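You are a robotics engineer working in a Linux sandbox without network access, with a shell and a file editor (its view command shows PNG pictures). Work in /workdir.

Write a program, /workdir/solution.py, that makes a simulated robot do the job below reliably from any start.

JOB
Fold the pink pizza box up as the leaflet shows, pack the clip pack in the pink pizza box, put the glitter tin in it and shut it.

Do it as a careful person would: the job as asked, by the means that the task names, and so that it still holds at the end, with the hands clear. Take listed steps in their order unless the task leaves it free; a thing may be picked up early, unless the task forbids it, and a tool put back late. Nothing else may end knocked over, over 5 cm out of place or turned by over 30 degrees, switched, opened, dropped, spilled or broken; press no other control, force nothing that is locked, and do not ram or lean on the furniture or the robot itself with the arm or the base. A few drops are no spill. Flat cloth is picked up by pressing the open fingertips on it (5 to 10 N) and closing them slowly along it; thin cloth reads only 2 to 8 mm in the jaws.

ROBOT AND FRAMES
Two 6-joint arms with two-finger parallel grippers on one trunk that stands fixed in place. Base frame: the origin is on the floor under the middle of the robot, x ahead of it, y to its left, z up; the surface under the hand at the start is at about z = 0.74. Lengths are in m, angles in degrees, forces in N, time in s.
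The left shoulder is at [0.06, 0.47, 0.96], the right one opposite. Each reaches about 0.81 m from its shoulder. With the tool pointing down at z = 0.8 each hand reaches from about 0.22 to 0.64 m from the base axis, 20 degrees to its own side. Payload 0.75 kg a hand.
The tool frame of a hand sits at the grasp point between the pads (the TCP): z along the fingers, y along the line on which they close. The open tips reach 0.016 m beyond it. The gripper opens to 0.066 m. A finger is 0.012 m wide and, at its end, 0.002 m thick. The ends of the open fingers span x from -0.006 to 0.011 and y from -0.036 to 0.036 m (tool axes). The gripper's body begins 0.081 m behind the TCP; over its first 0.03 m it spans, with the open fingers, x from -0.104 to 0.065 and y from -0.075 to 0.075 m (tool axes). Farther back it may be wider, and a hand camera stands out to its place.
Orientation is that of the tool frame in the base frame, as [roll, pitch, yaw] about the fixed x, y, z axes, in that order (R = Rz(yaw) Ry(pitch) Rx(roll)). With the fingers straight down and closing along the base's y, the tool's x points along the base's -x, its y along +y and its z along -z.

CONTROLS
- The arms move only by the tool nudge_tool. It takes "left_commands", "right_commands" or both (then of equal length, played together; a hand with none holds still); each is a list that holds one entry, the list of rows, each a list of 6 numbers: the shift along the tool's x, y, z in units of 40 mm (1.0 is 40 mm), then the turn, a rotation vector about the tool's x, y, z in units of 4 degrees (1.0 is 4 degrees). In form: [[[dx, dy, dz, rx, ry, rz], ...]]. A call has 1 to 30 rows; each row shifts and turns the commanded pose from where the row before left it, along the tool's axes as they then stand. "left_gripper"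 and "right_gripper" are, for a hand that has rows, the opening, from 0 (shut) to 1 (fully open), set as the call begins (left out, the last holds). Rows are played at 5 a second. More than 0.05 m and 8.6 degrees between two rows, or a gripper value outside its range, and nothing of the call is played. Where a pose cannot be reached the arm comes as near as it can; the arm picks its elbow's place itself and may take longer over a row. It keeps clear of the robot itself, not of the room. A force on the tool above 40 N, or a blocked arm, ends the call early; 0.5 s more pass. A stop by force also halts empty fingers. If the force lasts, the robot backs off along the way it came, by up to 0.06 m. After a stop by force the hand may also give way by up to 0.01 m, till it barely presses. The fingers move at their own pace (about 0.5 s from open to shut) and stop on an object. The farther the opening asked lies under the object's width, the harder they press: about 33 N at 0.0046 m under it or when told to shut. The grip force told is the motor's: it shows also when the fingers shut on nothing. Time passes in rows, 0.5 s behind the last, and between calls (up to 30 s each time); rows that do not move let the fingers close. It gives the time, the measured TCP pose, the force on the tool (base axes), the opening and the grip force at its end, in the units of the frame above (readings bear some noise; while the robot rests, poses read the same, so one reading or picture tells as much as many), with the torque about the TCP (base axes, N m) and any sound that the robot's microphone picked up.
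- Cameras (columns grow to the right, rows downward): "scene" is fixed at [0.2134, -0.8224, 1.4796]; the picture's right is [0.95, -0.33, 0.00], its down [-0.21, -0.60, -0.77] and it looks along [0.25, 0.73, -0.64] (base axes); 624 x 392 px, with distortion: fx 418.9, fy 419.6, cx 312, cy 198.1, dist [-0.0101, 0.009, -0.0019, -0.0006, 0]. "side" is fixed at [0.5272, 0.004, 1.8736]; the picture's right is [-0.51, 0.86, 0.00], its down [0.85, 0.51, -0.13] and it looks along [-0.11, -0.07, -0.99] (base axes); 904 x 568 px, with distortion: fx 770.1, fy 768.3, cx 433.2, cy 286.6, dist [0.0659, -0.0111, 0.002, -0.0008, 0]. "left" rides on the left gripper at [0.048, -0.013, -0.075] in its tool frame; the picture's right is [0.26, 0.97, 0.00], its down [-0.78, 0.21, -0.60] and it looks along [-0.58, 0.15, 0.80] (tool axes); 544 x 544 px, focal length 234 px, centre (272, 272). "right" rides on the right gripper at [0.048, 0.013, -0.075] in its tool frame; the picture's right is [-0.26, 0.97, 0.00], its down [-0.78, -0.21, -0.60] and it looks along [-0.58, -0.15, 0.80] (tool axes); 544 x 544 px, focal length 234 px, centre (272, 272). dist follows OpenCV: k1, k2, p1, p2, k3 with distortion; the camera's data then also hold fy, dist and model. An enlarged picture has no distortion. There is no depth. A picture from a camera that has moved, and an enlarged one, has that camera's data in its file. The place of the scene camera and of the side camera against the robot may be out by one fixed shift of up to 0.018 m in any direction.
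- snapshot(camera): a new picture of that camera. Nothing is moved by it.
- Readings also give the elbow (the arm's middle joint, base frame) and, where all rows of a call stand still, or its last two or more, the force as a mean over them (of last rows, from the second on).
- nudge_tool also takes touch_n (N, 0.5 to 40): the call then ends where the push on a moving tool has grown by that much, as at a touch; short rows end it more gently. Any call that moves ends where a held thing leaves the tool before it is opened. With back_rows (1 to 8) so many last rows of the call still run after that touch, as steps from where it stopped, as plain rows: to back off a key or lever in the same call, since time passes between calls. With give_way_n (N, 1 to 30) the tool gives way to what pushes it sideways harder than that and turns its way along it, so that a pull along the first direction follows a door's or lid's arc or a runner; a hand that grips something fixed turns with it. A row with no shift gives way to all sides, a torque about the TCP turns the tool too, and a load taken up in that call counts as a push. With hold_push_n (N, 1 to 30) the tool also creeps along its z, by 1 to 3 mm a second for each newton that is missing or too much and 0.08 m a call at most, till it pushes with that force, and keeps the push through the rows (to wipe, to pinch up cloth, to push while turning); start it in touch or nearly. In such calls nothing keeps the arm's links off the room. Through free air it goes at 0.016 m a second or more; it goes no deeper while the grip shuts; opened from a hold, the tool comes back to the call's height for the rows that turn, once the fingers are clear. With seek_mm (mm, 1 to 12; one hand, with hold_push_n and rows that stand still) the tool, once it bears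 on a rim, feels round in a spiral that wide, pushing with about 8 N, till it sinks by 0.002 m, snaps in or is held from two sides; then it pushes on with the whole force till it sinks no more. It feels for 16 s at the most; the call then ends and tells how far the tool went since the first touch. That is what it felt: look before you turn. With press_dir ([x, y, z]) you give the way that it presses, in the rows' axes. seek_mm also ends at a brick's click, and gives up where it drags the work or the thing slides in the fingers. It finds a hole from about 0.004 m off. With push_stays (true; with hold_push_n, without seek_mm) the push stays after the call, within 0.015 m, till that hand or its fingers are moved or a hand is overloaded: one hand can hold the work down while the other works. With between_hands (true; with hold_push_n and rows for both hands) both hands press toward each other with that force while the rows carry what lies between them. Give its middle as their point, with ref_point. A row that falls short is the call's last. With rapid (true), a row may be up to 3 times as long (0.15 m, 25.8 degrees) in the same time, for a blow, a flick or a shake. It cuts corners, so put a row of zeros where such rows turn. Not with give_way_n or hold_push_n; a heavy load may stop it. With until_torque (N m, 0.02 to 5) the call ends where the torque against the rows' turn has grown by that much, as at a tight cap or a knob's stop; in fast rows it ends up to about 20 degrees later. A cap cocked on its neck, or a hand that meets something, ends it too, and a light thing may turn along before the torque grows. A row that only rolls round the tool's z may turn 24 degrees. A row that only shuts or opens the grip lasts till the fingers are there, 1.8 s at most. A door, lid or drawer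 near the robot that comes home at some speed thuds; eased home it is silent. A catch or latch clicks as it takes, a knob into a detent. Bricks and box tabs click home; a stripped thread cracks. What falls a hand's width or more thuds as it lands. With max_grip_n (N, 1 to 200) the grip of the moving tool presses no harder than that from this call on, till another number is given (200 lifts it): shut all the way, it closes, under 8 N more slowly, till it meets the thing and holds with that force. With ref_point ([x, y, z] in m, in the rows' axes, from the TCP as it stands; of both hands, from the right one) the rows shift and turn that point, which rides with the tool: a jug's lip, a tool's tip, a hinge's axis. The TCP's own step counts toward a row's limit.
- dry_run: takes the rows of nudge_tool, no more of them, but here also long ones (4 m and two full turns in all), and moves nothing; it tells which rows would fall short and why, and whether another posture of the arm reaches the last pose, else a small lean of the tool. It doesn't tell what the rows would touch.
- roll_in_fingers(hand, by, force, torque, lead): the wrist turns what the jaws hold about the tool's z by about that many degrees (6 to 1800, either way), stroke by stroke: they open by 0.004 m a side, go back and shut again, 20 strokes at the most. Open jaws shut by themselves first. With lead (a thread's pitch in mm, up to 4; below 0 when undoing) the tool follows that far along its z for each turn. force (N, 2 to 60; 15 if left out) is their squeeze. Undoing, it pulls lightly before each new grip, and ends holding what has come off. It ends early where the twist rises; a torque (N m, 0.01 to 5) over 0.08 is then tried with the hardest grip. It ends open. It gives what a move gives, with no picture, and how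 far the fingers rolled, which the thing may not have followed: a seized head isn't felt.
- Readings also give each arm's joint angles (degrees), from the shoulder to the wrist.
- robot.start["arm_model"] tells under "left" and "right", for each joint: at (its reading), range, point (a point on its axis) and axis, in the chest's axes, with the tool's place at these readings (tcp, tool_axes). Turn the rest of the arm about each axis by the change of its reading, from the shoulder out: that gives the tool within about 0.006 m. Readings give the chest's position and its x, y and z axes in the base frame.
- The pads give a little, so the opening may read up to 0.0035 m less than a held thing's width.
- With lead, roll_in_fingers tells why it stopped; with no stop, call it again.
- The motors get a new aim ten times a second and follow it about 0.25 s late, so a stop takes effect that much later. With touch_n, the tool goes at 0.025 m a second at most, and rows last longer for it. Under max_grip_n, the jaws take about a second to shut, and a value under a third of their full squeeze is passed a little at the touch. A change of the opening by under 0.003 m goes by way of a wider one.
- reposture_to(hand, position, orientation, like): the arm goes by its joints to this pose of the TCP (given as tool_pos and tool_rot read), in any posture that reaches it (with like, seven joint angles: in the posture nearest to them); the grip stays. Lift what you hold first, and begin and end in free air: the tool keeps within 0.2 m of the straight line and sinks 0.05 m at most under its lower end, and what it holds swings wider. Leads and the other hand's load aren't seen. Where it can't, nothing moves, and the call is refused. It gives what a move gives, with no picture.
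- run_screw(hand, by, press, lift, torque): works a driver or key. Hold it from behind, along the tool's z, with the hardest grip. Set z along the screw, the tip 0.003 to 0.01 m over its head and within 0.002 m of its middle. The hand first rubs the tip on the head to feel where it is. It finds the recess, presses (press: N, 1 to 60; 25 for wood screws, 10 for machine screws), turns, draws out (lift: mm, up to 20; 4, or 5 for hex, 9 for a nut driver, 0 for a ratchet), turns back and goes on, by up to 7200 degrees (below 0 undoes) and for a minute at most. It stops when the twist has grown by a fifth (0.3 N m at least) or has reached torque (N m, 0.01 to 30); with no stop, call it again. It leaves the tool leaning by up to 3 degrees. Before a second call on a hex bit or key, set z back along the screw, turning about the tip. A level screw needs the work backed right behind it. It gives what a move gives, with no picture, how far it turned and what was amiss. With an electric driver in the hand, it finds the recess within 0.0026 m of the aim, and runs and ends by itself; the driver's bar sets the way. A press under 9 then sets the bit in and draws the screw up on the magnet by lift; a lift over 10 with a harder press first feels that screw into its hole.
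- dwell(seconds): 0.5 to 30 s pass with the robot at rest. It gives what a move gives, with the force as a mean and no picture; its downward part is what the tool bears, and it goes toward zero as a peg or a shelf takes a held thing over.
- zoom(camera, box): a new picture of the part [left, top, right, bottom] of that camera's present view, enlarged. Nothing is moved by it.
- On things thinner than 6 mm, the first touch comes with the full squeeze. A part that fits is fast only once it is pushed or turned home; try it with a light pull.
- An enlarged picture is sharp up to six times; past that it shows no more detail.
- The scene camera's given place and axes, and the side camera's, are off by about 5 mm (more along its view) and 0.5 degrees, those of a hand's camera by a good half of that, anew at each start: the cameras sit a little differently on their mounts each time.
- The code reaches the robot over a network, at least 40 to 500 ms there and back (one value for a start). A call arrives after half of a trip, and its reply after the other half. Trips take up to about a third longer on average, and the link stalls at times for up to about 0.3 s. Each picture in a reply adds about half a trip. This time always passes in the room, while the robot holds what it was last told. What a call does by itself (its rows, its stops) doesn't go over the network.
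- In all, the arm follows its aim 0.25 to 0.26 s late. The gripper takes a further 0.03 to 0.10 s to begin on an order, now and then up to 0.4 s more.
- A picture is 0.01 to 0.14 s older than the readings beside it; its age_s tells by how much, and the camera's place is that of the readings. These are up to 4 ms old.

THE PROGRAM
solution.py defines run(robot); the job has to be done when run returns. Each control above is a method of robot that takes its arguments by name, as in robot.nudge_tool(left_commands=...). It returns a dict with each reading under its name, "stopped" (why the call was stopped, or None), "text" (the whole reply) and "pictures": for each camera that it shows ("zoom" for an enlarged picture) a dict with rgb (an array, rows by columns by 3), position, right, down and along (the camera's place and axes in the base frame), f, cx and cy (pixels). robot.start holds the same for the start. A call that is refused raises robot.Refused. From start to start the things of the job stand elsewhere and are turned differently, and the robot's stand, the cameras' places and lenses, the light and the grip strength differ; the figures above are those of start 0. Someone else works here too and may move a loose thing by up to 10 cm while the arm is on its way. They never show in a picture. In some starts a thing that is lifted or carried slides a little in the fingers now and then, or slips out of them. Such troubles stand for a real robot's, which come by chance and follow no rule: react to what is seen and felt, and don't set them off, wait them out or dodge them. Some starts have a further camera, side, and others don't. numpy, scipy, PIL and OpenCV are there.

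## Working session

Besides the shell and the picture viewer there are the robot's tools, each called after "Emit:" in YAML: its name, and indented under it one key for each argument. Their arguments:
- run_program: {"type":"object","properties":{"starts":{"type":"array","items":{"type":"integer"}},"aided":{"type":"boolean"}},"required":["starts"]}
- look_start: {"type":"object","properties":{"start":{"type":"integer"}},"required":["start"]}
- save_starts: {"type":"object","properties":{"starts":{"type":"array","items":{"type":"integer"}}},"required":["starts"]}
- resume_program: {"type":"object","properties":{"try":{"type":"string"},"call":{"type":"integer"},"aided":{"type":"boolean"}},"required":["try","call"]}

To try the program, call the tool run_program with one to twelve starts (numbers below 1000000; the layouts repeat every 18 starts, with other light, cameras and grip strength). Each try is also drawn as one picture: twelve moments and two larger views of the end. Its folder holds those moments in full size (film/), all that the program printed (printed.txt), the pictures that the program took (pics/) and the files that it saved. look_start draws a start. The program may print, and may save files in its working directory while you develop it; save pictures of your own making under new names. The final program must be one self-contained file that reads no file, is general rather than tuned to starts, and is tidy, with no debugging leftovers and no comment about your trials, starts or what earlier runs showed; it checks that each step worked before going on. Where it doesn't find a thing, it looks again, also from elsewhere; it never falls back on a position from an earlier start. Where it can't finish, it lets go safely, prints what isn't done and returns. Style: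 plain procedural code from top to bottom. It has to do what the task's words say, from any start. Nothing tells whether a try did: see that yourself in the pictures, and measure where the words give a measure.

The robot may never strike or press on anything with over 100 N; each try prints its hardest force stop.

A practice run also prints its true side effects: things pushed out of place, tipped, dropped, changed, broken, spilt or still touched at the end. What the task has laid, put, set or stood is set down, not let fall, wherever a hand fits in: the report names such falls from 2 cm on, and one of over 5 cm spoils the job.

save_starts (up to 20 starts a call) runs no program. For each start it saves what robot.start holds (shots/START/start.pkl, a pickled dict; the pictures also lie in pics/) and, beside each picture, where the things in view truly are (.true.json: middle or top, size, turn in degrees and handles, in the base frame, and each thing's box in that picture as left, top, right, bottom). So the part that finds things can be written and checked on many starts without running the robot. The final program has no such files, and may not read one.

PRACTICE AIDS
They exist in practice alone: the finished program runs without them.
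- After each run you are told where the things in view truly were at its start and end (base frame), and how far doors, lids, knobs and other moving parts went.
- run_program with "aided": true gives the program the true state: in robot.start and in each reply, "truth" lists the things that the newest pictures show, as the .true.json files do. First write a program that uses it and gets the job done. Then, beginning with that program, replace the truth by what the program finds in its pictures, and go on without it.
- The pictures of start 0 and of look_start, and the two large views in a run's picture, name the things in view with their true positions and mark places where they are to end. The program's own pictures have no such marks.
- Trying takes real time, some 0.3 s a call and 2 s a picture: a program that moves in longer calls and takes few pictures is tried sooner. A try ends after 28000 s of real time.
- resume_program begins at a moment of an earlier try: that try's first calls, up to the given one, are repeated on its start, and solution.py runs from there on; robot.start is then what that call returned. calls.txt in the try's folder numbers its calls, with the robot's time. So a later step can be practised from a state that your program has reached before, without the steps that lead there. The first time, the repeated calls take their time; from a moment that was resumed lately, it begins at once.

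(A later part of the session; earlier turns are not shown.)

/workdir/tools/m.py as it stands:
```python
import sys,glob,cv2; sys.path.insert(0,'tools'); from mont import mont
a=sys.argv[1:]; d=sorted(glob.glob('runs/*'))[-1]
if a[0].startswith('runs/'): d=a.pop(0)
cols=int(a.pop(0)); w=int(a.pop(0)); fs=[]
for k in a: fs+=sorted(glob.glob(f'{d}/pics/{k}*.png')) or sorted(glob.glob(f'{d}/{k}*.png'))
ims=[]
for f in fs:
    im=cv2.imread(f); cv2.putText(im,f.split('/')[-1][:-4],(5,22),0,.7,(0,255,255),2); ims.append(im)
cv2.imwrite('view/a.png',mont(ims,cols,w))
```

Emit:
run_program:
  starts: [0,1,15,7,13,116]
  aided: true

```text
start 0: the program ran to its end; ended at 1036 s after 513 calls; force stops 1, the hardest at 48 N; side effects: none; picture: runs/036_start0/film.png
truly, at the start (base frame, m): pink pizza box middle [0.438, -0.091, 0.741], turned -156.0 degrees; clip pack middle [0.485, 0.324, 0.754], turned -71.0 degrees; pink pizza box inside top [0.439, -0.092, 0.743], turned -156.0 degrees; glitter tin middle [0.364, 0.292, 0.754], turned -85.0 degrees; pink pizza box right side middle [0.323, -0.142, 0.741], turned to 0.0 degrees (shut 90.0, open 0.0); goods tray middle [0.431, 0.31, 0.745], turned -75.0 degrees; pink pizza box right front ear middle [0.269, -0.021, 0.741], turned to -0.0 degrees (shut 90.0, open 0.0); pink pizza box inner wall middle [0.362, 0.079, 0.741], turned to 0.0 degrees (shut 90.0, open 0.0); pink pizza box front wall middle [0.384, 0.029, 0.741], turned to -0.0 degrees (shut 90.0, open 0.0); pink pizza box wall top middle [0.373, 0.054, 0.741], turned to -0.0 degrees (shut 90.0, open 0.0); pink pizza box right back ear middle [0.376, -0.262, 0.741], turned to 0.0 degrees (shut 90.0, open 0.0); pink pizza box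 back wall middle [0.492, -0.211, 0.741], turned to -0.0 degrees (shut 90.0, open 0.0); pink pizza box left front ear middle [0.499, 0.082, 0.741], turned to -0.0 degrees (shut 90.0, open 0.0); pink pizza box left side middle [0.553, -0.039, 0.741], turned to 0.0 degrees (shut 90.0, open 0.0); pink pizza box left back ear middle [0.606, -0.159, 0.741], turned to 0.0 degrees (shut 90.0, open 0.0); pink pizza box right lid wing middle [0.438, -0.376, 0.741], turned to 0.0 degrees (shut 90.0, open 0.0)
truly, at the end (base frame, m): pink pizza box middle [0.396, -0.084, 0.741], turned -178.0 degrees; clip pack middle [0.351, -0.072, 0.753], turned -178.0 degrees; pink pizza box inside top [0.396, -0.086, 0.743], turned -178.0 degrees; glitter tin middle [0.433, -0.048, 0.753], turned -8.0 degrees; pink pizza box wall top middle [0.393, 0.019, 0.791], turned to 82.7 degrees (shut 90.0, open 0.0); goods tray middle [0.431, 0.31, 0.745], turned -75.0 degrees; pink pizza box right front ear middle [0.32, 0.017, 0.766], turned to 89.6 degrees (shut 90.0, open 0.0); pink pizza box front wall middle [0.393, 0.022, 0.766], turned to 89.5 degrees (shut 90.0, open 0.0); pink pizza box inner wall middle [0.393, 0.015, 0.767], turned to 96.3 degrees (shut 90.0, open 0.0); pink pizza box lid flap middle [0.393, 0.012, 0.764], turned to 89.0 degrees (shut 90.0, open 0.0); pink pizza box right back ear middle [0.325, -0.19, 0.766], turned to 90.0 degrees (shut 90.0, open 0.0); pink pizza box left front ear middle [0.465, 0.021, 0.766], turned to 89.6 degrees (shut 90.0, open 0.0); pink pizza box back wall middle [0.4, -0.191, 0.766], turned to 90.5 degrees (shut 90.0, open 0.0); pink pizza box left back ear middle [0.474, -0.185, 0.766], turned to 90.0 degrees (shut 90.0, open 0.0); pink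 pizza box lid middle [0.396, -0.089, 0.787], turned to 91.4 degrees (shut 90.0, open 0.0); pink pizza box right side middle [0.294, -0.088, 0.766], turned to 89.4 degrees (shut 90.0, open 0.0)
truly, parts that move: pink pizza box right side turns from 90 (shut) to 0 (open) degrees: 0 at the start, 0 to 147.4 on the way, 89.4 at the end; pink pizza box right front ear turns from 90 (shut) to 0 (open) degrees: -0 at the start, -28.6 to 172 on the way, 89.6 at the end; pink pizza box inner wall turns from 90 (shut) to 0 (open) degrees: 0 at the start, 0 to 110.4 on the way, 96.3 at the end; pink pizza box front wall turns from 90 (shut) to 0 (open) degrees: -0 at the start, -0.9 to 91.7 on the way, 89.5 at the end; pink pizza box wall top turns from 90 (shut) to 0 (open) degrees: -0 at the start, -0.4 to 98.6 on the way, 82.7 at the end; pink pizza box right back ear turns from 90 (shut) to 0 (open) degrees: 0 at the start, -28.6 to 169 on the way, 90 at the end; pink pizza box back wall turns from 90 (shut) to 0 (open) degrees: -0 at the start, -0.8 to 90.9 on the way, 90.5 at the end; pink pizza box left front ear turns from 90 (shut) to 0 (open) degrees: -0 at the start, -24.2 to 170.9 on the way, 89.6 at the end
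The box is folded, packed and shut.

start 1: the program ran to its end; ended at 1298 s after 826 calls; force stops 6, the hardest at 42 N; side effects: none; picture: runs/036_start1/film.png
truly, at the start (base frame, m): pink pizza box middle [0.286, -0.103, 0.741], turned 168.0 degrees; clip pack middle [0.365, 0.237, 0.754], turned 136.0 degrees; pink pizza box inside top [0.286, -0.105, 0.743], turned 168.0 degrees; glitter tin middle [0.459, 0.32, 0.754], turned 122.0 degrees; pink pizza box left side middle [0.41, -0.129, 0.741], turned to 0.0 degrees (shut 90.0, open 0.0); pink pizza box front wall middle [0.313, 0.025, 0.741], turned to -0.0 degrees (shut 90.0, open 0.0); pink pizza box left front ear middle [0.437, 0.001, 0.741], turned to -0.0 degrees (shut 90.0, open 0.0); goods tray middle [0.406, 0.273, 0.745], turned 132.0 degrees; pink pizza box back wall middle [0.259, -0.232, 0.741], turned to -0.0 degrees (shut 90.0, open 0.0); pink pizza box wall top middle [0.319, 0.053, 0.741], turned to -0.0 degrees (shut 90.0, open 0.0); pink pizza box left back ear middle [0.383, -0.257, 0.741], turned to 0.0 degrees (shut 90.0, open 0.0); pink pizza box right side middle [0.163, -0.077, 0.741], turned to 0.0 degrees (shut 90.0, open 0.0); pink pizza box inner wall middle [0.325, 0.079, 0.741], turned to 0.0 degrees (shut 90.0, open 0.0); pink pizza box right front ear middle [0.19, 0.052, 0.741], turned to -0.0 degrees (shut 90.0, open 0.0); pink pizza box lid middle [0.234, -0.355, 0.741], turned to 0.0 degrees (shut 90.0, open 0.0); box leaflet middle [0.676, -0.104, 0.873], turned -100.0 degrees
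truly, at the end (base frame, m): pink pizza box middle [0.392, -0.096, 0.741], turned -178.0 degrees; clip pack middle [0.348, -0.081, 0.753], turned -178.0 degrees; pink pizza box inside top [0.392, -0.097, 0.743], turned -178.0 degrees; glitter tin middle [0.432, -0.06, 0.753], turned -161.0 degrees; goods tray middle [0.406, 0.273, 0.745], turned 132.0 degrees; pink pizza box wall top middle [0.388, 0.008, 0.791], turned to 82.1 degrees (shut 90.0, open 0.0); pink pizza box right front ear middle [0.316, 0.005, 0.766], turned to 89.6 degrees (shut 90.0, open 0.0); pink pizza box front wall middle [0.388, 0.011, 0.766], turned to 89.5 degrees (shut 90.0, open 0.0); pink pizza box lid flap middle [0.389, 0.0, 0.773], turned to 88.8 degrees (shut 90.0, open 0.0); pink pizza box inner wall middle [0.389, 0.004, 0.767], turned to 97.0 degrees (shut 90.0, open 0.0); pink pizza box right back ear middle [0.322, -0.202, 0.766], turned to 89.5 degrees (shut 90.0, open 0.0); pink pizza box back wall middle [0.396, -0.203, 0.766], turned to 88.2 degrees (shut 90.0, open 0.0); pink pizza box left front ear middle [0.461, 0.01, 0.766], turned to 89.6 degrees (shut 90.0, open 0.0); pink pizza box left back ear middle [0.47, -0.196, 0.766], turned to 89.5 degrees (shut 90.0, open 0.0); pink pizza box lid middle [0.392, -0.102, 0.792], turned to 90.9 degrees (shut 90.0, open 0.0); pink pizza box right lid wing middle [0.297, -0.102, 0.773], turned to 94.8 degrees (shut 90.0, open 0.0)
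truly, parts that move: pink pizza box left side turns from 90 (shut) to 0 (open) degrees: 0 at the start, 0 to 151.4 on the way, 89.5 at the end; pink pizza box front wall turns from 90 (shut) to 0 (open) degrees: -0 at the start, -0.9 to 90.8 on the way, 89.5 at the end; pink pizza box left front ear turns from 90 (shut) to 0 (open) degrees: -0 at the start, -41.3 to 165 on the way, 89.6 at the end; pink pizza box back wall turns from 90 (shut) to 0 (open) degrees: -0 at the start, -0.8 to 90.6 on the way, 88.2 at the end; pink pizza box wall top turns from 90 (shut) to 0 (open) degrees: -0 at the start, -0.6 to 97.8 on the way, 82.1 at the end; pink pizza box left back ear turns from 90 (shut) to 0 (open) degrees: 0 at the start, -41.8 to 169.2 on the way, 89.5 at the end; pink pizza box right side turns from 90 (shut) to 0 (open) degrees: 0 at the start, 0 to 147.3 on the way, 89.5 at the end; pink pizza box inner wall turns from 90 (shut) to 0 (open) degrees: 0 at the start, 0 to 107.9 on the way, 97 at the end
Setback at the lid's wings and flap: the near wing does not stay up.
The box is folded, packed and shut.

start 15: the program ran to its end; ended at 1198 s after 575 calls; force stops 3, the hardest at 44 N; side effects: goods tray was pushed out of place; picture: runs/036_start15/film.png
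truly, at the start (base frame, m): pink pizza box middle [0.416, -0.098, 0.741], turned 167.0 degrees; clip pack middle [0.368, 0.289, 0.754], turned 97.0 degrees; pink pizza box inside top [0.416, -0.1, 0.743], turned 167.0 degrees; glitter tin middle [0.492, 0.296, 0.754], turned 83.0 degrees; pink pizza box right side middle [0.293, -0.07, 0.741], turned to 0.0 degrees (shut 90.0, open 0.0); pink pizza box right front ear middle [0.323, 0.059, 0.741], turned to -0.0 degrees (shut 90.0, open 0.0); pink pizza box front wall middle [0.446, 0.029, 0.741], turned to -0.0 degrees (shut 90.0, open 0.0); pink pizza box wall top middle [0.452, 0.057, 0.741], turned to -0.0 degrees (shut 90.0, open 0.0); pink pizza box inner wall middle [0.458, 0.083, 0.741], turned to 0.0 degrees (shut 90.0, open 0.0); goods tray middle [0.423, 0.292, 0.745], turned 93.0 degrees; pink pizza box right back ear middle [0.264, -0.198, 0.741], turned to 0.0 degrees (shut 90.0, open 0.0); pink pizza box back wall middle [0.387, -0.226, 0.741], turned to -0.0 degrees (shut 90.0, open 0.0); pink pizza box left side middle [0.539, -0.127, 0.741], turned to 0.0 degrees (shut 90.0, open 0.0); pink pizza box left front ear middle [0.569, 0.002, 0.741], turned to -0.0 degrees (shut 90.0, open 0.0); pink pizza box left back ear middle [0.51, -0.254, 0.741], turned to 0.0 degrees (shut 90.0, open 0.0); pink pizza box right lid wing middle [0.245, -0.326, 0.741], turned to 0.0 degrees (shut 90.0, open 0.0)
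truly, at the end (base frame, m): pink pizza box middle [0.426, 0.215, 0.741], turned 174.0 degrees; clip pack middle [0.384, 0.238, 0.753], turned 172.0 degrees; pink pizza box inside top [0.426, 0.213, 0.743], turned 174.0 degrees; glitter tin middle [0.473, 0.244, 0.753], turned 152.0 degrees; pink pizza box right lid wing middle [0.312, 0.042, 0.872], turned to 93.8 degrees (shut 90.0, open 0.0); pink pizza box lid flap middle [0.401, -0.023, 0.96], turned to 73.1 degrees (shut 90.0, open 0.0); pink pizza box lid middle [0.405, 0.018, 0.859], turned to 18.5 degrees (shut 90.0, open 0.0); pink pizza box right side middle [0.325, 0.226, 0.766], turned to 90.5 degrees (shut 90.0, open 0.0); pink pizza box right back ear middle [0.342, 0.119, 0.766], turned to 86.9 degrees (shut 90.0, open 0.0); pink pizza box wall top middle [0.437, 0.318, 0.791], turned to 82.1 degrees (shut 90.0, open 0.0); pink pizza box left lid wing middle [0.508, 0.021, 0.872], turned to 76.2 degrees (shut 90.0, open 0.0); pink pizza box inner wall middle [0.437, 0.314, 0.767], turned to 97.0 degrees (shut 90.0, open 0.0); pink pizza box back wall middle [0.413, 0.09, 0.757], turned to 39.4 degrees (shut 90.0, open 0.0); pink pizza box front wall middle [0.437, 0.321, 0.766], turned to 89.5 degrees (shut 90.0, open 0.0); pink pizza box left back ear middle [0.489, 0.104, 0.767], turned to 87.8 degrees (shut 90.0, open 0.0); pink pizza box left side middle [0.528, 0.204, 0.766], turned to 88.7 degrees (shut 90.0, open 0.0)
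truly, parts that move: pink pizza box right side turns from 90 (shut) to 0 (open) degrees: 0 at the start, 0 to 146.5 on the way, 90.5 at the end; pink pizza box right front ear turns from 90 (shut) to 0 (open) degrees: -0 at the start, -25.2 to 171.7 on the way, 89.6 at the end; pink pizza box front wall turns from 90 (shut) to 0 (open) degrees: -0 at the start, -0.6 to 91.2 on the way, 89.5 at the end; pink pizza box wall top turns from 90 (shut) to 0 (open) degrees: -0 at the start, -0.4 to 98.8 on the way, 82.1 at the end; pink pizza box inner wall turns from 90 (shut) to 0 (open) degrees: 0 at the start, 0 to 109.2 on the way, 97 at the end; pink pizza box right back ear turns from 90 (shut) to 0 (open) degrees: 0 at the start, -25.6 to 166.1 on the way, 86.9 at the end; pink pizza box back wall turns from 90 (shut) to 0 (open) degrees: -0 at the start, -0.2 to 91.6 on the way, 39.4 at the end; pink pizza box left side turns from 90 (shut) to 0 (open) degrees: 0 at the start, 0 to 147.6 on the way, 88.7 at the end
Setback at shutting the lid: the box is not seen clearly.
Setback at shutting the lid: the lid does not stay shut.
Setback at shutting the lid: the right hand cannot reach its work.
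Setback at shutting the lid: the right hand cannot reach its work.
Not done: shutting the lid.

start 7: the program ran to its end; ended at 1888 s after 1310 calls; force stops 4, the hardest at 40 N; side effects: none; picture: runs/036_start7/film.png
truly, at the start (base frame, m): pink pizza box middle [0.302, -0.176, 0.741], turned -171.0 degrees; clip pack middle [0.33, 0.13, 0.754], turned -154.0 degrees; pink pizza box inside top [0.302, -0.178, 0.743], turned -171.0 degrees; glitter tin middle [0.283, 0.245, 0.754], turned -168.0 degrees; pink pizza box left side middle [0.426, -0.157, 0.741], turned to 0.0 degrees (shut 90.0, open 0.0); pink pizza box left back ear middle [0.446, -0.286, 0.741], turned to 0.0 degrees (shut 90.0, open 0.0); pink pizza box left front ear middle [0.406, -0.026, 0.741], turned to -0.0 degrees (shut 90.0, open 0.0); pink pizza box front wall middle [0.282, -0.046, 0.741], turned to -0.0 degrees (shut 90.0, open 0.0); pink pizza box back wall middle [0.322, -0.306, 0.741], turned to -0.0 degrees (shut 90.0, open 0.0); pink pizza box wall top middle [0.277, -0.019, 0.741], turned to -0.0 degrees (shut 90.0, open 0.0); pink pizza box inner wall middle [0.273, 0.008, 0.741], turned to 0.0 degrees (shut 90.0, open 0.0); pink pizza box right side middle [0.177, -0.195, 0.741], turned to 0.0 degrees (shut 90.0, open 0.0); goods tray middle [0.309, 0.181, 0.745], turned -158.0 degrees; pink pizza box right back ear middle [0.197, -0.325, 0.741], turned to 0.0 degrees (shut 90.0, open 0.0); pink pizza box left lid wing middle [0.456, -0.416, 0.741], turned to 0.0 degrees (shut 90.0, open 0.0); pink pizza box lid middle [0.341, -0.431, 0.741], turned to 0.0 degrees (shut 90.0, open 0.0)
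truly, at the end (base frame, m): pink pizza box middle [0.358, -0.098, 0.741], turned 180.0 degrees; clip pack middle [0.33, 0.13, 0.754], turned -154.0 degrees; pink pizza box inside top [0.358, -0.1, 0.743], turned 180.0 degrees; glitter tin middle [0.283, 0.245, 0.754], turned -168.0 degrees; goods tray middle [0.309, 0.181, 0.745], turned -158.0 degrees; pink pizza box right lid wing middle [0.26, -0.359, 0.761], turned to 90.2 degrees (shut 90.0, open 0.0); pink pizza box lid middle [0.357, -0.356, 0.742], turned to -0.0 degrees (shut 90.0, open 0.0); pink pizza box lid flap middle [0.357, -0.477, 0.742], turned to 0.8 degrees (shut 90.0, open 0.0); pink pizza box left lid wing middle [0.457, -0.359, 0.761], turned to 80.3 degrees (shut 90.0, open 0.0); pink pizza box wall top middle [0.358, 0.005, 0.791], turned to 81.2 degrees (shut 90.0, open 0.0); pink pizza box front wall middle [0.358, 0.008, 0.766], turned to 89.5 degrees (shut 90.0, open 0.0); pink pizza box back wall middle [0.358, -0.23, 0.742], turned to 0.0 degrees (shut 90.0, open 0.0); pink pizza box inner wall middle [0.358, 0.001, 0.767], turned to 97.8 degrees (shut 90.0, open 0.0); pink pizza box right back ear middle [0.283, -0.202, 0.766], turned to 87.8 degrees (shut 90.0, open 0.0); pink pizza box left front ear middle [0.431, 0.005, 0.767], turned to 89.6 degrees (shut 90.0, open 0.0); pink pizza box left back ear middle [0.432, -0.205, 0.767], turned to 83.2 degrees (shut 90.0, open 0.0)
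truly, parts that move: pink pizza box left side turns from 90 (shut) to 0 (open) degrees: 0 at the start, 0 to 149.4 on the way, 88.8 at the end; pink pizza box left back ear turns from 90 (shut) to 0 (open) degrees: 0 at the start, -31.7 to 165.1 on the way, 83.2 at the end; pink pizza box left front ear turns from 90 (shut) to 0 (open) degrees: -0 at the start, -31.2 to 168.2 on the way, 89.6 at the end; pink pizza box front wall turns from 90 (shut) to 0 (open) degrees: -0 at the start, -0.4 to 90.8 on the way, 89.5 at the end; pink pizza box back wall turns from 90 (shut) to 0 (open) degrees: -0 at the start, -0.4 to 0.4 on the way, 0 at the end; pink pizza box wall top turns from 90 (shut) to 0 (open) degrees: -0 at the start, -0.4 to 98.1 on the way, 81.2 at the end; pink pizza box inner wall turns from 90 (shut) to 0 (open) degrees: 0 at the start, 0 to 109.7 on the way, 97.8 at the end; pink pizza box right side turns from 90 (shut) to 0 (open) degrees: 0 at the start, 0 to 148.1 on the way, 89.2 at the end
Setback at the lid's wings and flap: the near wing does not stay up.
Setback at the lid's wings and flap: the near wing does not stay up.
Setback at the lid's wings and flap: the near wing does not stay up.
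Setback at the lid's wings and flap: the far wing does not stay up.
Not done: the lid's wings and flap; the back wall; packing the clip pack; putting in the glitter tin; shutting the lid.

start 13: the program ran to its end; ended at 896 s after 538 calls; force stops 2, the hardest at 44 N; side effects: none; picture: runs/036_start13/film.png
truly, at the start (base frame, m): pink pizza box middle [0.315, -0.177, 0.741], turned -169.0 degrees; clip pack middle [0.421, 0.137, 0.754], turned -143.0 degrees; pink pizza box inside top [0.315, -0.178, 0.743], turned -169.0 degrees; glitter tin middle [0.352, 0.241, 0.754], turned -157.0 degrees; goods tray middle [0.391, 0.182, 0.745], turned -147.0 degrees; pink pizza box inner wall middle [0.278, 0.006, 0.741], turned to 0.0 degrees (shut 90.0, open 0.0); pink pizza box left front ear middle [0.412, -0.022, 0.741], turned to -0.0 degrees (shut 90.0, open 0.0); pink pizza box wall top middle [0.284, -0.021, 0.741], turned to -0.0 degrees (shut 90.0, open 0.0); pink pizza box front wall middle [0.289, -0.048, 0.741], turned to -0.0 degrees (shut 90.0, open 0.0); pink pizza box right front ear middle [0.165, -0.071, 0.741], turned to -0.0 degrees (shut 90.0, open 0.0); pink pizza box right side middle [0.191, -0.201, 0.741], turned to 0.0 degrees (shut 90.0, open 0.0); pink pizza box left side middle [0.438, -0.152, 0.741], turned to 0.0 degrees (shut 90.0, open 0.0); pink pizza box back wall middle [0.341, -0.305, 0.741], turned to -0.0 degrees (shut 90.0, open 0.0); pink pizza box right back ear middle [0.217, -0.33, 0.741], turned to 0.0 degrees (shut 90.0, open 0.0); pink pizza box left back ear middle [0.464, -0.28, 0.741], turned to 0.0 degrees (shut 90.0, open 0.0)
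truly, at the end (base frame, m): pink pizza box middle [0.387, -0.086, 0.741], turned -180.0 degrees; clip pack middle [0.345, -0.071, 0.753], turned -180.0 degrees; pink pizza box inside top [0.387, -0.087, 0.743], turned -180.0 degrees; glitter tin middle [0.429, -0.051, 0.753], turned -81.0 degrees; goods tray middle [0.391, 0.182, 0.745], turned -147.0 degrees; pink pizza box wall top middle [0.387, 0.018, 0.791], turned to 82.2 degrees (shut 90.0, open 0.0); pink pizza box right front ear middle [0.314, 0.017, 0.766], turned to 89.6 degrees (shut 90.0, open 0.0); pink pizza box front wall middle [0.386, 0.021, 0.766], turned to 89.5 degrees (shut 90.0, open 0.0); pink pizza box inner wall middle [0.387, 0.014, 0.767], turned to 96.8 degrees (shut 90.0, open 0.0); pink pizza box lid flap middle [0.387, 0.011, 0.764], turned to 89.0 degrees (shut 90.0, open 0.0); pink pizza box right back ear middle [0.314, -0.189, 0.766], turned to 90.0 degrees (shut 90.0, open 0.0); pink pizza box back wall middle [0.388, -0.192, 0.766], turned to 90.5 degrees (shut 90.0, open 0.0); pink pizza box left front ear middle [0.459, 0.018, 0.766], turned to 89.6 degrees (shut 90.0, open 0.0); pink pizza box left back ear middle [0.462, -0.188, 0.766], turned to 90.0 degrees (shut 90.0, open 0.0); pink pizza box lid middle [0.387, -0.09, 0.787], turned to 91.4 degrees (shut 90.0, open 0.0); pink pizza box right side middle [0.286, -0.086, 0.766], turned to 89.7 degrees (shut 90.0, open 0.0)
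truly, parts that move: pink pizza box inner wall turns from 90 (shut) to 0 (open) degrees: 0 at the start, 0 to 110.4 on the way, 96.8 at the end; pink pizza box left front ear turns from 90 (shut) to 0 (open) degrees: -0 at the start, -25.9 to 169.4 on the way, 89.6 at the end; pink pizza box wall top turns from 90 (shut) to 0 (open) degrees: -0 at the start, -0.4 to 98.7 on the way, 82.2 at the end; pink pizza box front wall turns from 90 (shut) to 0 (open) degrees: -0 at the start, -0.6 to 91.6 on the way, 89.5 at the end; pink pizza box right front ear turns from 90 (shut) to 0 (open) degrees: -0 at the start, -25.6 to 171 on the way, 89.6 at the end; pink pizza box right side turns from 90 (shut) to 0 (open) degrees: 0 at the start, 0 to 146 on the way, 89.7 at the end; pink pizza box left side turns from 90 (shut) to 0 (open) degrees: 0 at the start, 0 to 147.4 on the way, 89.4 at the end; pink pizza box back wall turns from 90 (shut) to 0 (open) degrees: -0 at the start, -0.1 to 90.6 on the way, 90.5 at the end
The box is folded, packed and shut.

start 116: the program ran to its end; ended at 191 s after 112 calls; force stops 0; side effects: none; picture: runs/036_start116/film.png
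truly, at the start (base frame, m): pink pizza box middle [0.28, -0.071, 0.741], turned -169.0 degrees; clip pack middle [0.404, 0.321, 0.754], turned -70.0 degrees; pink pizza box inside top [0.281, -0.073, 0.743], turned -169.0 degrees; glitter tin middle [0.284, 0.286, 0.754], turned -84.0 degrees; pink pizza box left side middle [0.404, -0.047, 0.741], turned to 0.0 degrees (shut 90.0, open 0.0); pink pizza box left front ear middle [0.379, 0.083, 0.741], turned to -0.0 degrees (shut 90.0, open 0.0); goods tray middle [0.351, 0.306, 0.745], turned -74.0 degrees; pink pizza box front wall middle [0.255, 0.058, 0.741], turned to -0.0 degrees (shut 90.0, open 0.0); pink pizza box left back ear middle [0.429, -0.175, 0.741], turned to 0.0 degrees (shut 90.0, open 0.0); pink pizza box back wall middle [0.305, -0.2, 0.741], turned to -0.0 degrees (shut 90.0, open 0.0); pink pizza box wall top middle [0.25, 0.085, 0.741], turned to -0.0 degrees (shut 90.0, open 0.0); pink pizza box inner wall middle [0.245, 0.112, 0.741], turned to 0.0 degrees (shut 90.0, open 0.0); box leaflet middle [0.638, -0.066, 0.873], turned -80.0 degrees; pink pizza box right side middle [0.156, -0.095, 0.741], turned to 0.0 degrees (shut 90.0, open 0.0); pink pizza box right back ear middle [0.181, -0.223, 0.741], turned to 0.0 degrees (shut 90.0, open 0.0); pink pizza box left lid wing middle [0.444, -0.305, 0.741], turned to 0.0 degrees (shut 90.0, open 0.0)
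truly, at the end (base frame, m): pink pizza box middle [0.28, -0.071, 0.741], turned -169.0 degrees; clip pack middle [0.404, 0.321, 0.754], turned -70.0 degrees; pink pizza box inside top [0.281, -0.073, 0.743], turned -169.0 degrees; glitter tin middle [0.284, 0.286, 0.754], turned -84.0 degrees; pink pizza box lid flap middle [0.352, -0.443, 0.741], turned to 0.0 degrees (shut 90.0, open 0.0); pink pizza box lid middle [0.329, -0.324, 0.741], turned to 0.0 degrees (shut 90.0, open 0.0); goods tray middle [0.351, 0.306, 0.745], turned -74.0 degrees; pink pizza box inner wall middle [0.245, 0.112, 0.741], turned to 0.0 degrees (shut 90.0, open 0.0); pink pizza box left front ear middle [0.379, 0.083, 0.741], turned to -0.0 degrees (shut 90.0, open 0.0); pink pizza box right lid wing middle [0.216, -0.349, 0.741], turned to 0.0 degrees (shut 90.0, open 0.0); pink pizza box wall top middle [0.25, 0.085, 0.741], turned to -0.0 degrees (shut 90.0, open 0.0); pink pizza box left lid wing middle [0.444, -0.305, 0.741], turned to 0.0 degrees (shut 90.0, open 0.0); pink pizza box front wall middle [0.255, 0.058, 0.741], turned to -0.0 degrees (shut 90.0, open 0.0); pink pizza box back wall middle [0.305, -0.2, 0.741], turned to -0.0 degrees (shut 90.0, open 0.0); pink pizza box right back ear middle [0.181, -0.223, 0.741], turned to 0.0 degrees (shut 90.0, open 0.0); pink pizza box left back ear middle [0.429, -0.175, 0.741], turned to 0.0 degrees (shut 90.0, open 0.0)
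truly, parts that move: pink pizza box left side turns from 90 (shut) to 0 (open) degrees: 0 at the start, 0 to 0 on the way, 0 at the end; pink pizza box left front ear turns from 90 (shut) to 0 (open) degrees: -0 at the start, -0 to -0 on the way, -0 at the end; pink pizza box front wall turns from 90 (shut) to 0 (open) degrees: -0 at the start, -0 to -0 on the way, -0 at the end; pink pizza box left back ear turns from 90 (shut) to 0 (open) degrees: 0 at the start, 0 to 0 on the way, 0 at the end; pink pizza box back wall turns from 90 (shut) to 0 (open) degrees: -0 at the start, -0 to -0 on the way, -0 at the end; pink pizza box wall top turns from 90 (shut) to 0 (open) degrees: -0 at the start, -0 to -0 on the way, -0 at the end; pink pizza box inner wall turns from 90 (shut) to 0 (open) degrees: 0 at the start, 0 to 0 on the way, 0 at the end; pink pizza box right side turns from 90 (shut) to 0 (open) degrees: 0 at the start, 0 to 0 on the way, 0 at the end
Setback at finding the blank: the flat blank is not seen clearly.
Setback at finding the blank: the flat blank is not seen clearly.
Setback at finding the blank: the flat blank is not seen clearly.
Setback at finding the blank: the flat blank is not seen clearly.
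Not done: finding the blank; the side walls; the front ears; the front wall; the inner wall and its tabs; the back ears; the lid's wings and flap; the back wall; packing the clip pack; putting in the glitter tin; shutting the lid.
```

```bash
cd /workdir; cat runs/036_start116/log.txt | head -20; ls runs/036_start116/pics | grep png | head -30 | tr '\n' ' '; python3 tools/m.py runs/036_start116 4 380 000_left 000_right 000_scene 005 006 009 010 013 014 017 018 021
```

```text
CAL 0 [164. -92.  36.] (array([280., -71., 741.]), 11.0) 5s
CAL 0 [164. -92.  36.] (array([280., -71., 741.]), 11.0) 5s
!! Setback at finding the blank: the flat blank is not seen clearly.
!!   run > find_blank > require
CAL 0 [164. -92.  36.] (array([280., -71., 741.]), 11.0) 4s
CAL 0 [164. -92.  36.] (array([280., -71., 741.]), 11.0) 4s
!! Setback at finding the blank: the flat blank is not seen clearly.
!!   run > find_blank > require
CAL 0 [164. -98.  36.] (array([280., -71., 741.]), 11.0) 3s
CAL 0 [164. -98.  36.] (array([280., -71., 741.]), 11.0) 3s
!! Setback at finding the blank: the flat blank is not seen clearly.
!!   run > find_blank > require
CAL 0 [ 158. -110.   39.] (array([280., -71., 741.]), 11.0) 4s
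CAL 0 [ 158. -110.   39.] (array([280., -71., 741.]), 11.0) 4s
!! Setback at finding the blank: the flat blank is not seen clearly.
!!   run > find_blank > require
!! Not done: finding the blank; the side walls; the front ears; the front wall; the inner wall and its tabs; the back ears; the lid's wings and flap; the back wall; packing the clip pack; putting in the glitter tin; shutting the lid.
000_left.png 000_right.png 000_scene.png 000_side.png 006_left.png 007_right.png 010_left.png 011_right.png 015_left.png 016_right.png 020_left.png 021_right.png 025_left.png 026_right.png 030_left.png 031_right.png 040_left.png 041_right.png 045_left.png 046_right.png 050_left.png 051_right.png 054_left.png 055_right.png 059_left.png 060_right.png 064_left.png 065_right.png 074_left.png 075_right.png 
```

View /workdir/view/a.png

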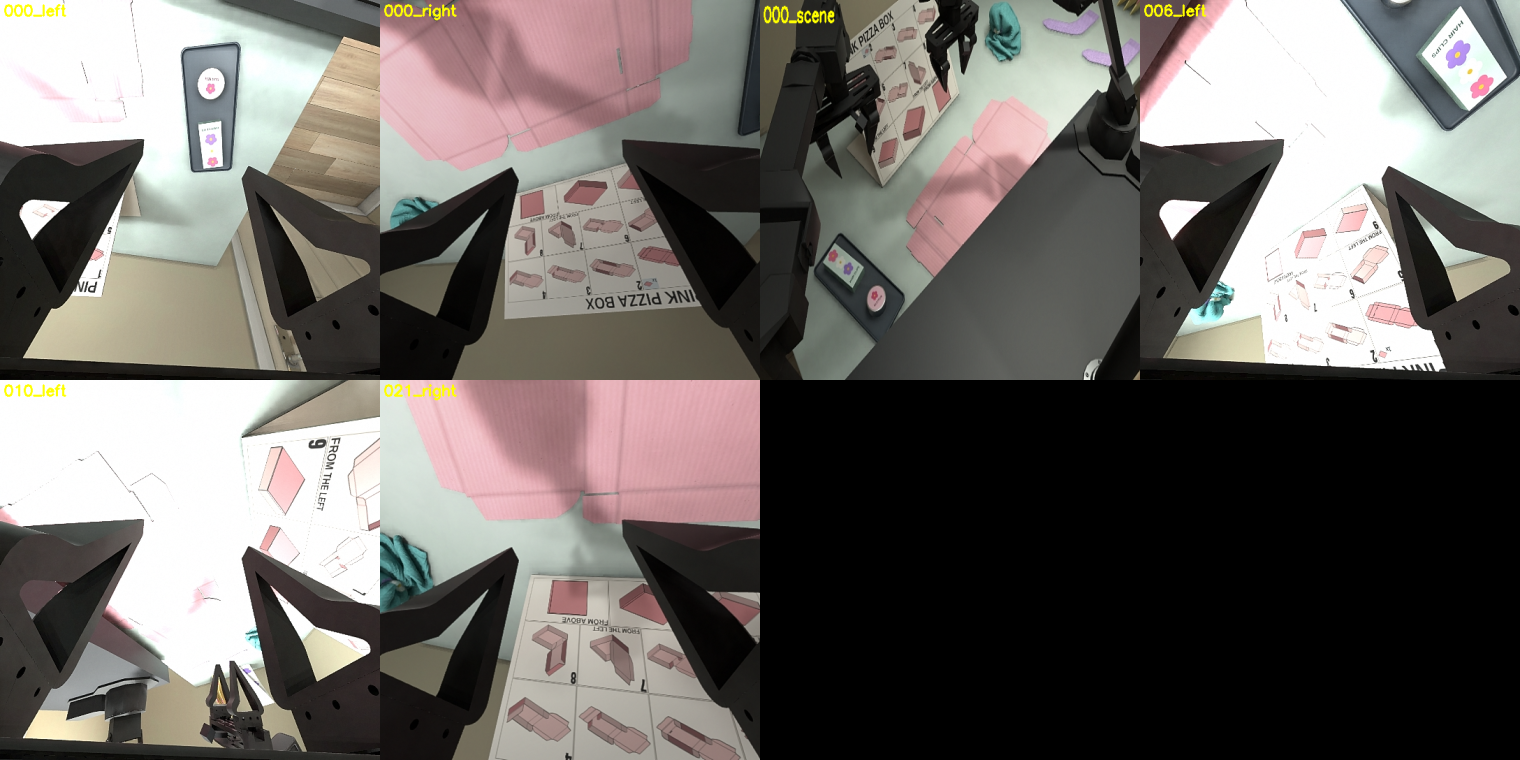

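```bash
cd /workdir; for s in 0 1 7 13 15; do echo == $s; grep -E '^CP|^!! S|^CAL|CUT|NOTE' runs/036_start$s/log.txt | cut -c1-120 | tr '\n' ';' ; echo; done
```

```text
== 0
CAL 6 [442.2 -89.7  24.3] (array([438., -91., 741.]), 24.0) 17s;CAL 6 [442.4 -89.5  24.3] (array([438., -91., 741.]), 24.0) 15s;CP find_blank 26 t44;CUT n120 row 7 (right hand): the held thing left the tool; the commanded pose is no;CUT n143 row 2 (right hand): the held thing left the tool; the commanded pose is no;CP side_walls 163 t339;CP front_ears 210 t436;CP front_wall 225 t469;CUT n246 row 2 (left hand): the held thing left the tool; the commanded pose is now;NOTE n252  heard: click, click;CP inner_wall 263 t544;CP back_ears 292 t608;CUT n353 row 6 (right hand): the force on the tool passed its limit at 48 N (the re;CP wings_and_flap 425 t854;CP back_wall 446 t900;CP clip_pack 463 t938;CP glitter_tin 479 t971;CP lid 511 t1030;
== 1
CAL 5 [ 285.  -101.2  -11.9] (array([ 286., -103.,  741.]), -12.0) 17s;CAL 6 [ 285.2 -101.2  -11.9] (array([ 286., -103.,  741.]), -12.0) 18s;CP find_blank 26 t35;CUT n37 row 6 (right hand): the force on the tool passed its limit at 42 N (the re;CUT n48 row 1 (right hand): the held thing left the tool; the commanded pose is no;CUT n58 row 1 (right hand): the force on the tool passed its limit at 40 N (the re;CUT n69 row 2 (right hand): the held thing left the tool; the commanded pose is no;CP side_walls 177 t290;CP front_ears 213 t352;CP front_wall 227 t374;CUT n248 row 2 (left hand): the held thing left the tool; the commanded pose is now;NOTE n257  heard: click, click;CP inner_wall 267 t435;CP back_ears 296 t486;CUT n309 row 1 (right hand): the force on the tool passed its limit at 40 N (the re;CUT n484 row 1 (right hand): the force on the tool passed its limit at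 40 N (the re;!! Setback at the lid's wings and flap: the near wing does not stay up.;CUT n649 row 2 (right hand): the force on the tool passed its limit at 40 N (the re;CUT n651 row 2 (right hand): the force on the tool passed its limit at 40 N (the re;CUT n696 row 2 (right hand): the held thing left the tool; the commanded pose is no;NOTE n700  right hand out of reach, approached as far as the arm can: row 1 (row 1: the arm can't take that pose from th;CUT n720 row 1 (right hand): the held thing left the tool; the commanded pose is no;CP wings_and_flap 739 t1150;CP back_wall 759 t1186;CP clip_pack 776 t1216;CP glitter_tin 792 t1244;CP lid 824 t1293;
== 7
CAL 3 [ 306.1 -175.6    8.9] (array([ 302., -176.,  741.]), 9.0) 13s;CAL 3 [ 306.4 -175.7    8.8] (array([ 302., -176.,  741.]), 9.0) 15s;CP find_blank 26 t33;CUT n46 row 7 (right hand): the held thing left the tool; the commanded pose is no;CUT n142 row 7 (right hand): the held thing left the tool; the commanded pose is no;CUT n167 row 2 (right hand): the force on the tool passed its limit at 40 N (the re;CP side_walls 175 t283;CP front_ears 212 t340;CP front_wall 226 t361;CUT n247 row 2 (left hand): the held thing left the tool; the commanded pose is now;NOTE n260  heard: click, click;CP inner_wall 276 t434;CP back_ears 306 t491;CUT n399 row 1 (right hand): the force on the tool passed its limit at 40 N (the re;CUT n454 row 1 (right hand): the force on the tool passed its limit at 40 N (the re;CUT n456 row 2 (right hand): the force on the tool passed its limit at 40 N (the re;!! Setback at the lid's wings and flap: the near wing does not stay up.;!! Setback at the lid's wings and flap: the near wing does not stay up.;!! Setback at the lid's wings and flap: the near wing does not stay up.;CUT n1053 row 1 (right hand):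 the held thing left the tool; the commanded pose is no;!! Setback at the lid's wings and flap: the far wing does not stay up.;
== 13
CAL 4 [ 319.7 -178.    11.5] (array([ 315., -177.,  741.]), 11.0) 15s;CAL 4 [ 320.3 -177.9   11.6] (array([ 315., -177.,  741.]), 11.0) 15s;CP find_blank 26 t36;CUT n47 row 1 (right hand): the held thing left the tool; the commanded pose is no;CUT n68 row 1 (right hand): the held thing left the tool; the commanded pose is no;CUT n117 row 1 (right hand): the held thing left the tool; the commanded pose is no;CUT n149 row 2 (right hand): the force on the tool passed its limit at 40 N (the re;CP side_walls 157 t265;CP front_ears 193 t334;CP front_wall 207 t355;NOTE n247  heard: click, click;CP inner_wall 258 t438;CP back_ears 288 t492;CUT n376 row 6 (right hand): the force on the tool passed its limit at 44 N (the re;CUT n387 row 1 (right hand): the held thing left the tool; the commanded pose is no;CP wings_and_flap 450 t739;CP back_wall 471 t779;CP clip_pack 488 t810;CP glitter_tin 504 t840;CP lid 536 t890;
== 15
CAL 6 [424.5 -97.1 -12.7] (array([416., -98., 741.]), -13.0) 15s;CAL 6 [424.4 -96.9 -12.6] (array([416., -98., 741.]), -13.0) 20s;CP find_blank 26 t42;CP side_walls 135 t274;CP front_ears 180 t356;CP front_wall 194 t382;CUT n215 row 2 (left hand): the held thing left the tool; the commanded pose is now;NOTE n227  heard: click, click;CP inner_wall 238 t462;CP back_ears 267 t522;CUT n315 row 2 (right hand): the force on the tool passed its limit at 40 N (the re;CUT n344 row 5 (right hand): the force on the tool passed its limit at 44 N (the re;CP wings_and_flap 407 t764;CP back_wall 428 t809;CP clip_pack 445 t847;CP glitter_tin 461 t881;CUT n477 row 3 (right hand): the arm was blocked (hand on something outside); the c;CUT n479 row 8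 (right hand): the arm was blocked (hand on something outside); the c;CUT n486 row 5 (right hand): the force on the tool passed its limit at 41 N (the re;!! Setback at shutting the lid: the box is not seen clearly.;CUT n529 row 3 (right hand): the arm was blocked (hand on something outside); the c;!! Setback at shutting the lid: the lid does not stay shut.;!! Setback at shutting the lid: the right hand cannot reach its work.;!! Setback at shutting the lid: the right hand cannot reach its work.;
```

```bash
cd /workdir && for s in 0 1 7 13 15; do echo == $s; awk '/^CP back_ears/{f=1} /^CP wings/{f=0} f' runs/036_start$s/log.txt | grep -E 'SEEN' | sed -E 's/.*n([0-9]+) . [0-9/]+ P[-0-9,]+ (d[-0-9,]+)? ?//; s/ [0-9.]+s$//; s/~[0-9]//g' | tr '\n' ';' | cut -c1-1500; echo; done
```

```text
== 0
nw=5(0);nw=-1(0);nw=16(16);nw=35(34);nw=82(82);fw=-1(0);fw=5(2);fw=2(2);fw=11(14);fw=27(27);fw=42(41);fw=84(83);flap=-0(1);flap=20(19);flap=34(32);flap=84(82);

== 1
ffe=85(90) nw=5(0);ffe=85(90) nw=-1(0);ffe=85(90) nw=0(0);ffe=85(90) nw=-0(0);ffe=85(90) nw=3(0);ffe=85(90) nw=-1(0);ffe=85(90) nw=3(0);ffe=85(90) nw=-0(0);ffe=85(90) nw=3(1);ffe=85(90) nw=-0(1);ffe=85(90) nw=3(0);ffe=85(90) nw=-0(0);ffe=85(90) nw=2(0);ffe=85(90) nw=-1(0);ffe=85(90) nw=3(0);ffe=85(90) nw=-0(0);ffe=85(90) nw=-0(0);ffe=85(90) nw=-1(0);front=85(90) ffe=85(90) nw=3(0);front=85(90) ffe=85(90) nw=-0(0);front=85(90) ffe=85(90) nw=-0(0);front=85(90) ffe=85(90) nw=-0(0);front=85(90) ffe=85(90) nw=3(0);front=85(90) ffe=85(90) nw=-1(0);front=85(90) ffe=85(90) nw=3(0);front=85(90) ffe=85(90) nw=-0(0);front=85(90) ffe=85(90) nw=3(0);front=85(90) ffe=85(90) nw=-0(0);ffe=85(90) nw=4(1);ffe=85(90) nw=1(1);ffe=85(90) nw=1(0);ffe=85(90) nw=-0(0);ffe=85(90) nw=1(0);ffe=85(90) nw=-0(0);ffe=85(90) nw=3(0);ffe=85(90) nw=-0(0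);flap=1(1) fw=0(0) nw=16(0);flap=1(1) fw=-0(0) nw=11(0);flap=0(1) fw=1(0) nw=-1(0);ffe=85(90);ffe=85(90) nw=6(0);ffe=85(90) nw=-0(0);ffe=85(90) nw=-0(0);ffe=85(90) nw=-0(0);ffe=85(90) nw=-0(0);ffe=85(90) nw=2(0);ffe=85(90) nw=3(4);ffe=85(90) nw=16(17);ffe=85(90) nw=35(35);ffe=85(90) nw=82(81);ffe=85(90) nw=95(95);ffe=85(90) fw=-1(1);ffe=85(90) fw=8(9);ffe=85(90) fw=30(30);ffe=85(90) fw=78(79);ffe=85(90) fw=98(98);flap=-1(1) ffe=85(90);flap=20(18) ffe=85(90);flap=36(34) ffe=85(90);flap=81(80) ffe=85(90);

== 7
ffe=85(90) nw=5(0);ffe=85(90) nw=-0(0);ffe=85(90) nw=1(0);ffe=85(90) nw=-0(0);ffe=85(90) nw=0(0);ffe=85(90) nw=0(0);ffe=85(90) nw=-0(0);ffe=85(90) nw=-0(0);ffe=85(90) nw=0(1);ffe=85(90) nw=0(1);ffe=85(90) nw=0(0);ffe=85(90) nw=-0(0);ffe=85(90) nw=0(0);ffe=85(90) nw=-0(0);ffe=85(90) nw=-0(0);ffe=85(90) nw=0(0);ffe=85(90) nw=-0(0);ffe=85(90) nw=-0(0);ffe=85(90) nw=3(1);ffe=85(90) nw=1(1);ffe=85(90) nw=1(0);ffe=85(90) nw=-0(0);ffe=85(90) nw=-0(0);ffe=85(90) nw=-0(0);ffe=85(90) nw=0(1);ffe=85(90) nw=1(1);ffe=85(90) nw=0(0);ffe=85(90) nw=-0(0);ffe=85(90) nw=1(0);ffe=85(90) nw=-0(0);ffe=85(90) nw=0(0);ffe=85(90) nw=-0(0);ffe=85(90) nw=-0(0);ffe=85(90) nw=-0(0);ffe=85(90) nw=0(1);ffe=85(90) nw=0(1);flap=0(1) fw=0(0) nw=11(1);flap=1(1) fw=-0(0) nw=11(1);flap=0(1) fw=0(0) nw=-0(1);ffe=85(90);ffe=85(90) nw=2(1);ffe=85(90) nw=0(0);ffe=85(90) nw=0(1);ffe=85(90) nw=-1(0);ffe=85(90) nw=0(0);ffe=85(90) nw=-0(0);ffe=85(90) nw=-0(0);ffe=85(90) nw=0(1);ffe=85(90) nw=-0(0);ffe=85(90) nw=1(0);ffe=85(90) nw=-1(0);ffe=85(90) nw=-0(0);ffe=85(90) nw=0(1);ffe=85(90) nw=-0(0);ffe=85(90) nw=2(0);ffe=85(90) nw=-0(0);ffe=85(90) nw=-0(0);ffe=85(90) nw=0(0);flap=1(1) fw=0(0) nw=11(0);flap=1(1) fw=-0(0) nw=11(0);flap=0(1) fw=0(0) nw=-1(0);ffe=85(90);ffe=85(90) nw=5(0);ffe=85(90) nw=-0(0);ffe=85(90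) nw=0(0);ffe=85(90) nw=0(0);ffe=85(90) nw=2(1);ffe=85(90) nw=0(0);ffe=85(90) nw=-0(0);ffe=85(90) nw=0(1);ffe=85(90) nw=0(0);ffe=85(90) nw=0(0);ffe=85(90) nw=1(1);ffe=85(90) nw=0(0);ffe=85(90) nw=0(0);ffe=85(90) nw

== 13
nw=5(0);nw=-1(0);nw=4(3);nw=2(3);nw=19(19);nw=40(40);nw=81(81);nw=94(95);fw=19(0);fw=0(0);fw=14(3);fw=3(3);fw=16(13);fw=29(28);fw=43(42);fw=84(84);flap=0(1);flap=20(18);flap=40(37);flap=81(79);

== 15
nw=5(0);nw=-0(0);nw=16(15);nw=34(34);ffe=86(90) nw=79(79);nw=94(94);fw=20(0);fw=0(0);fw=8(7);fw=7(7);fw=21(22);fw=34(32);fw=83(82);flap=-1(1);flap=16(18);flap=39(36);flap=81(79);
```

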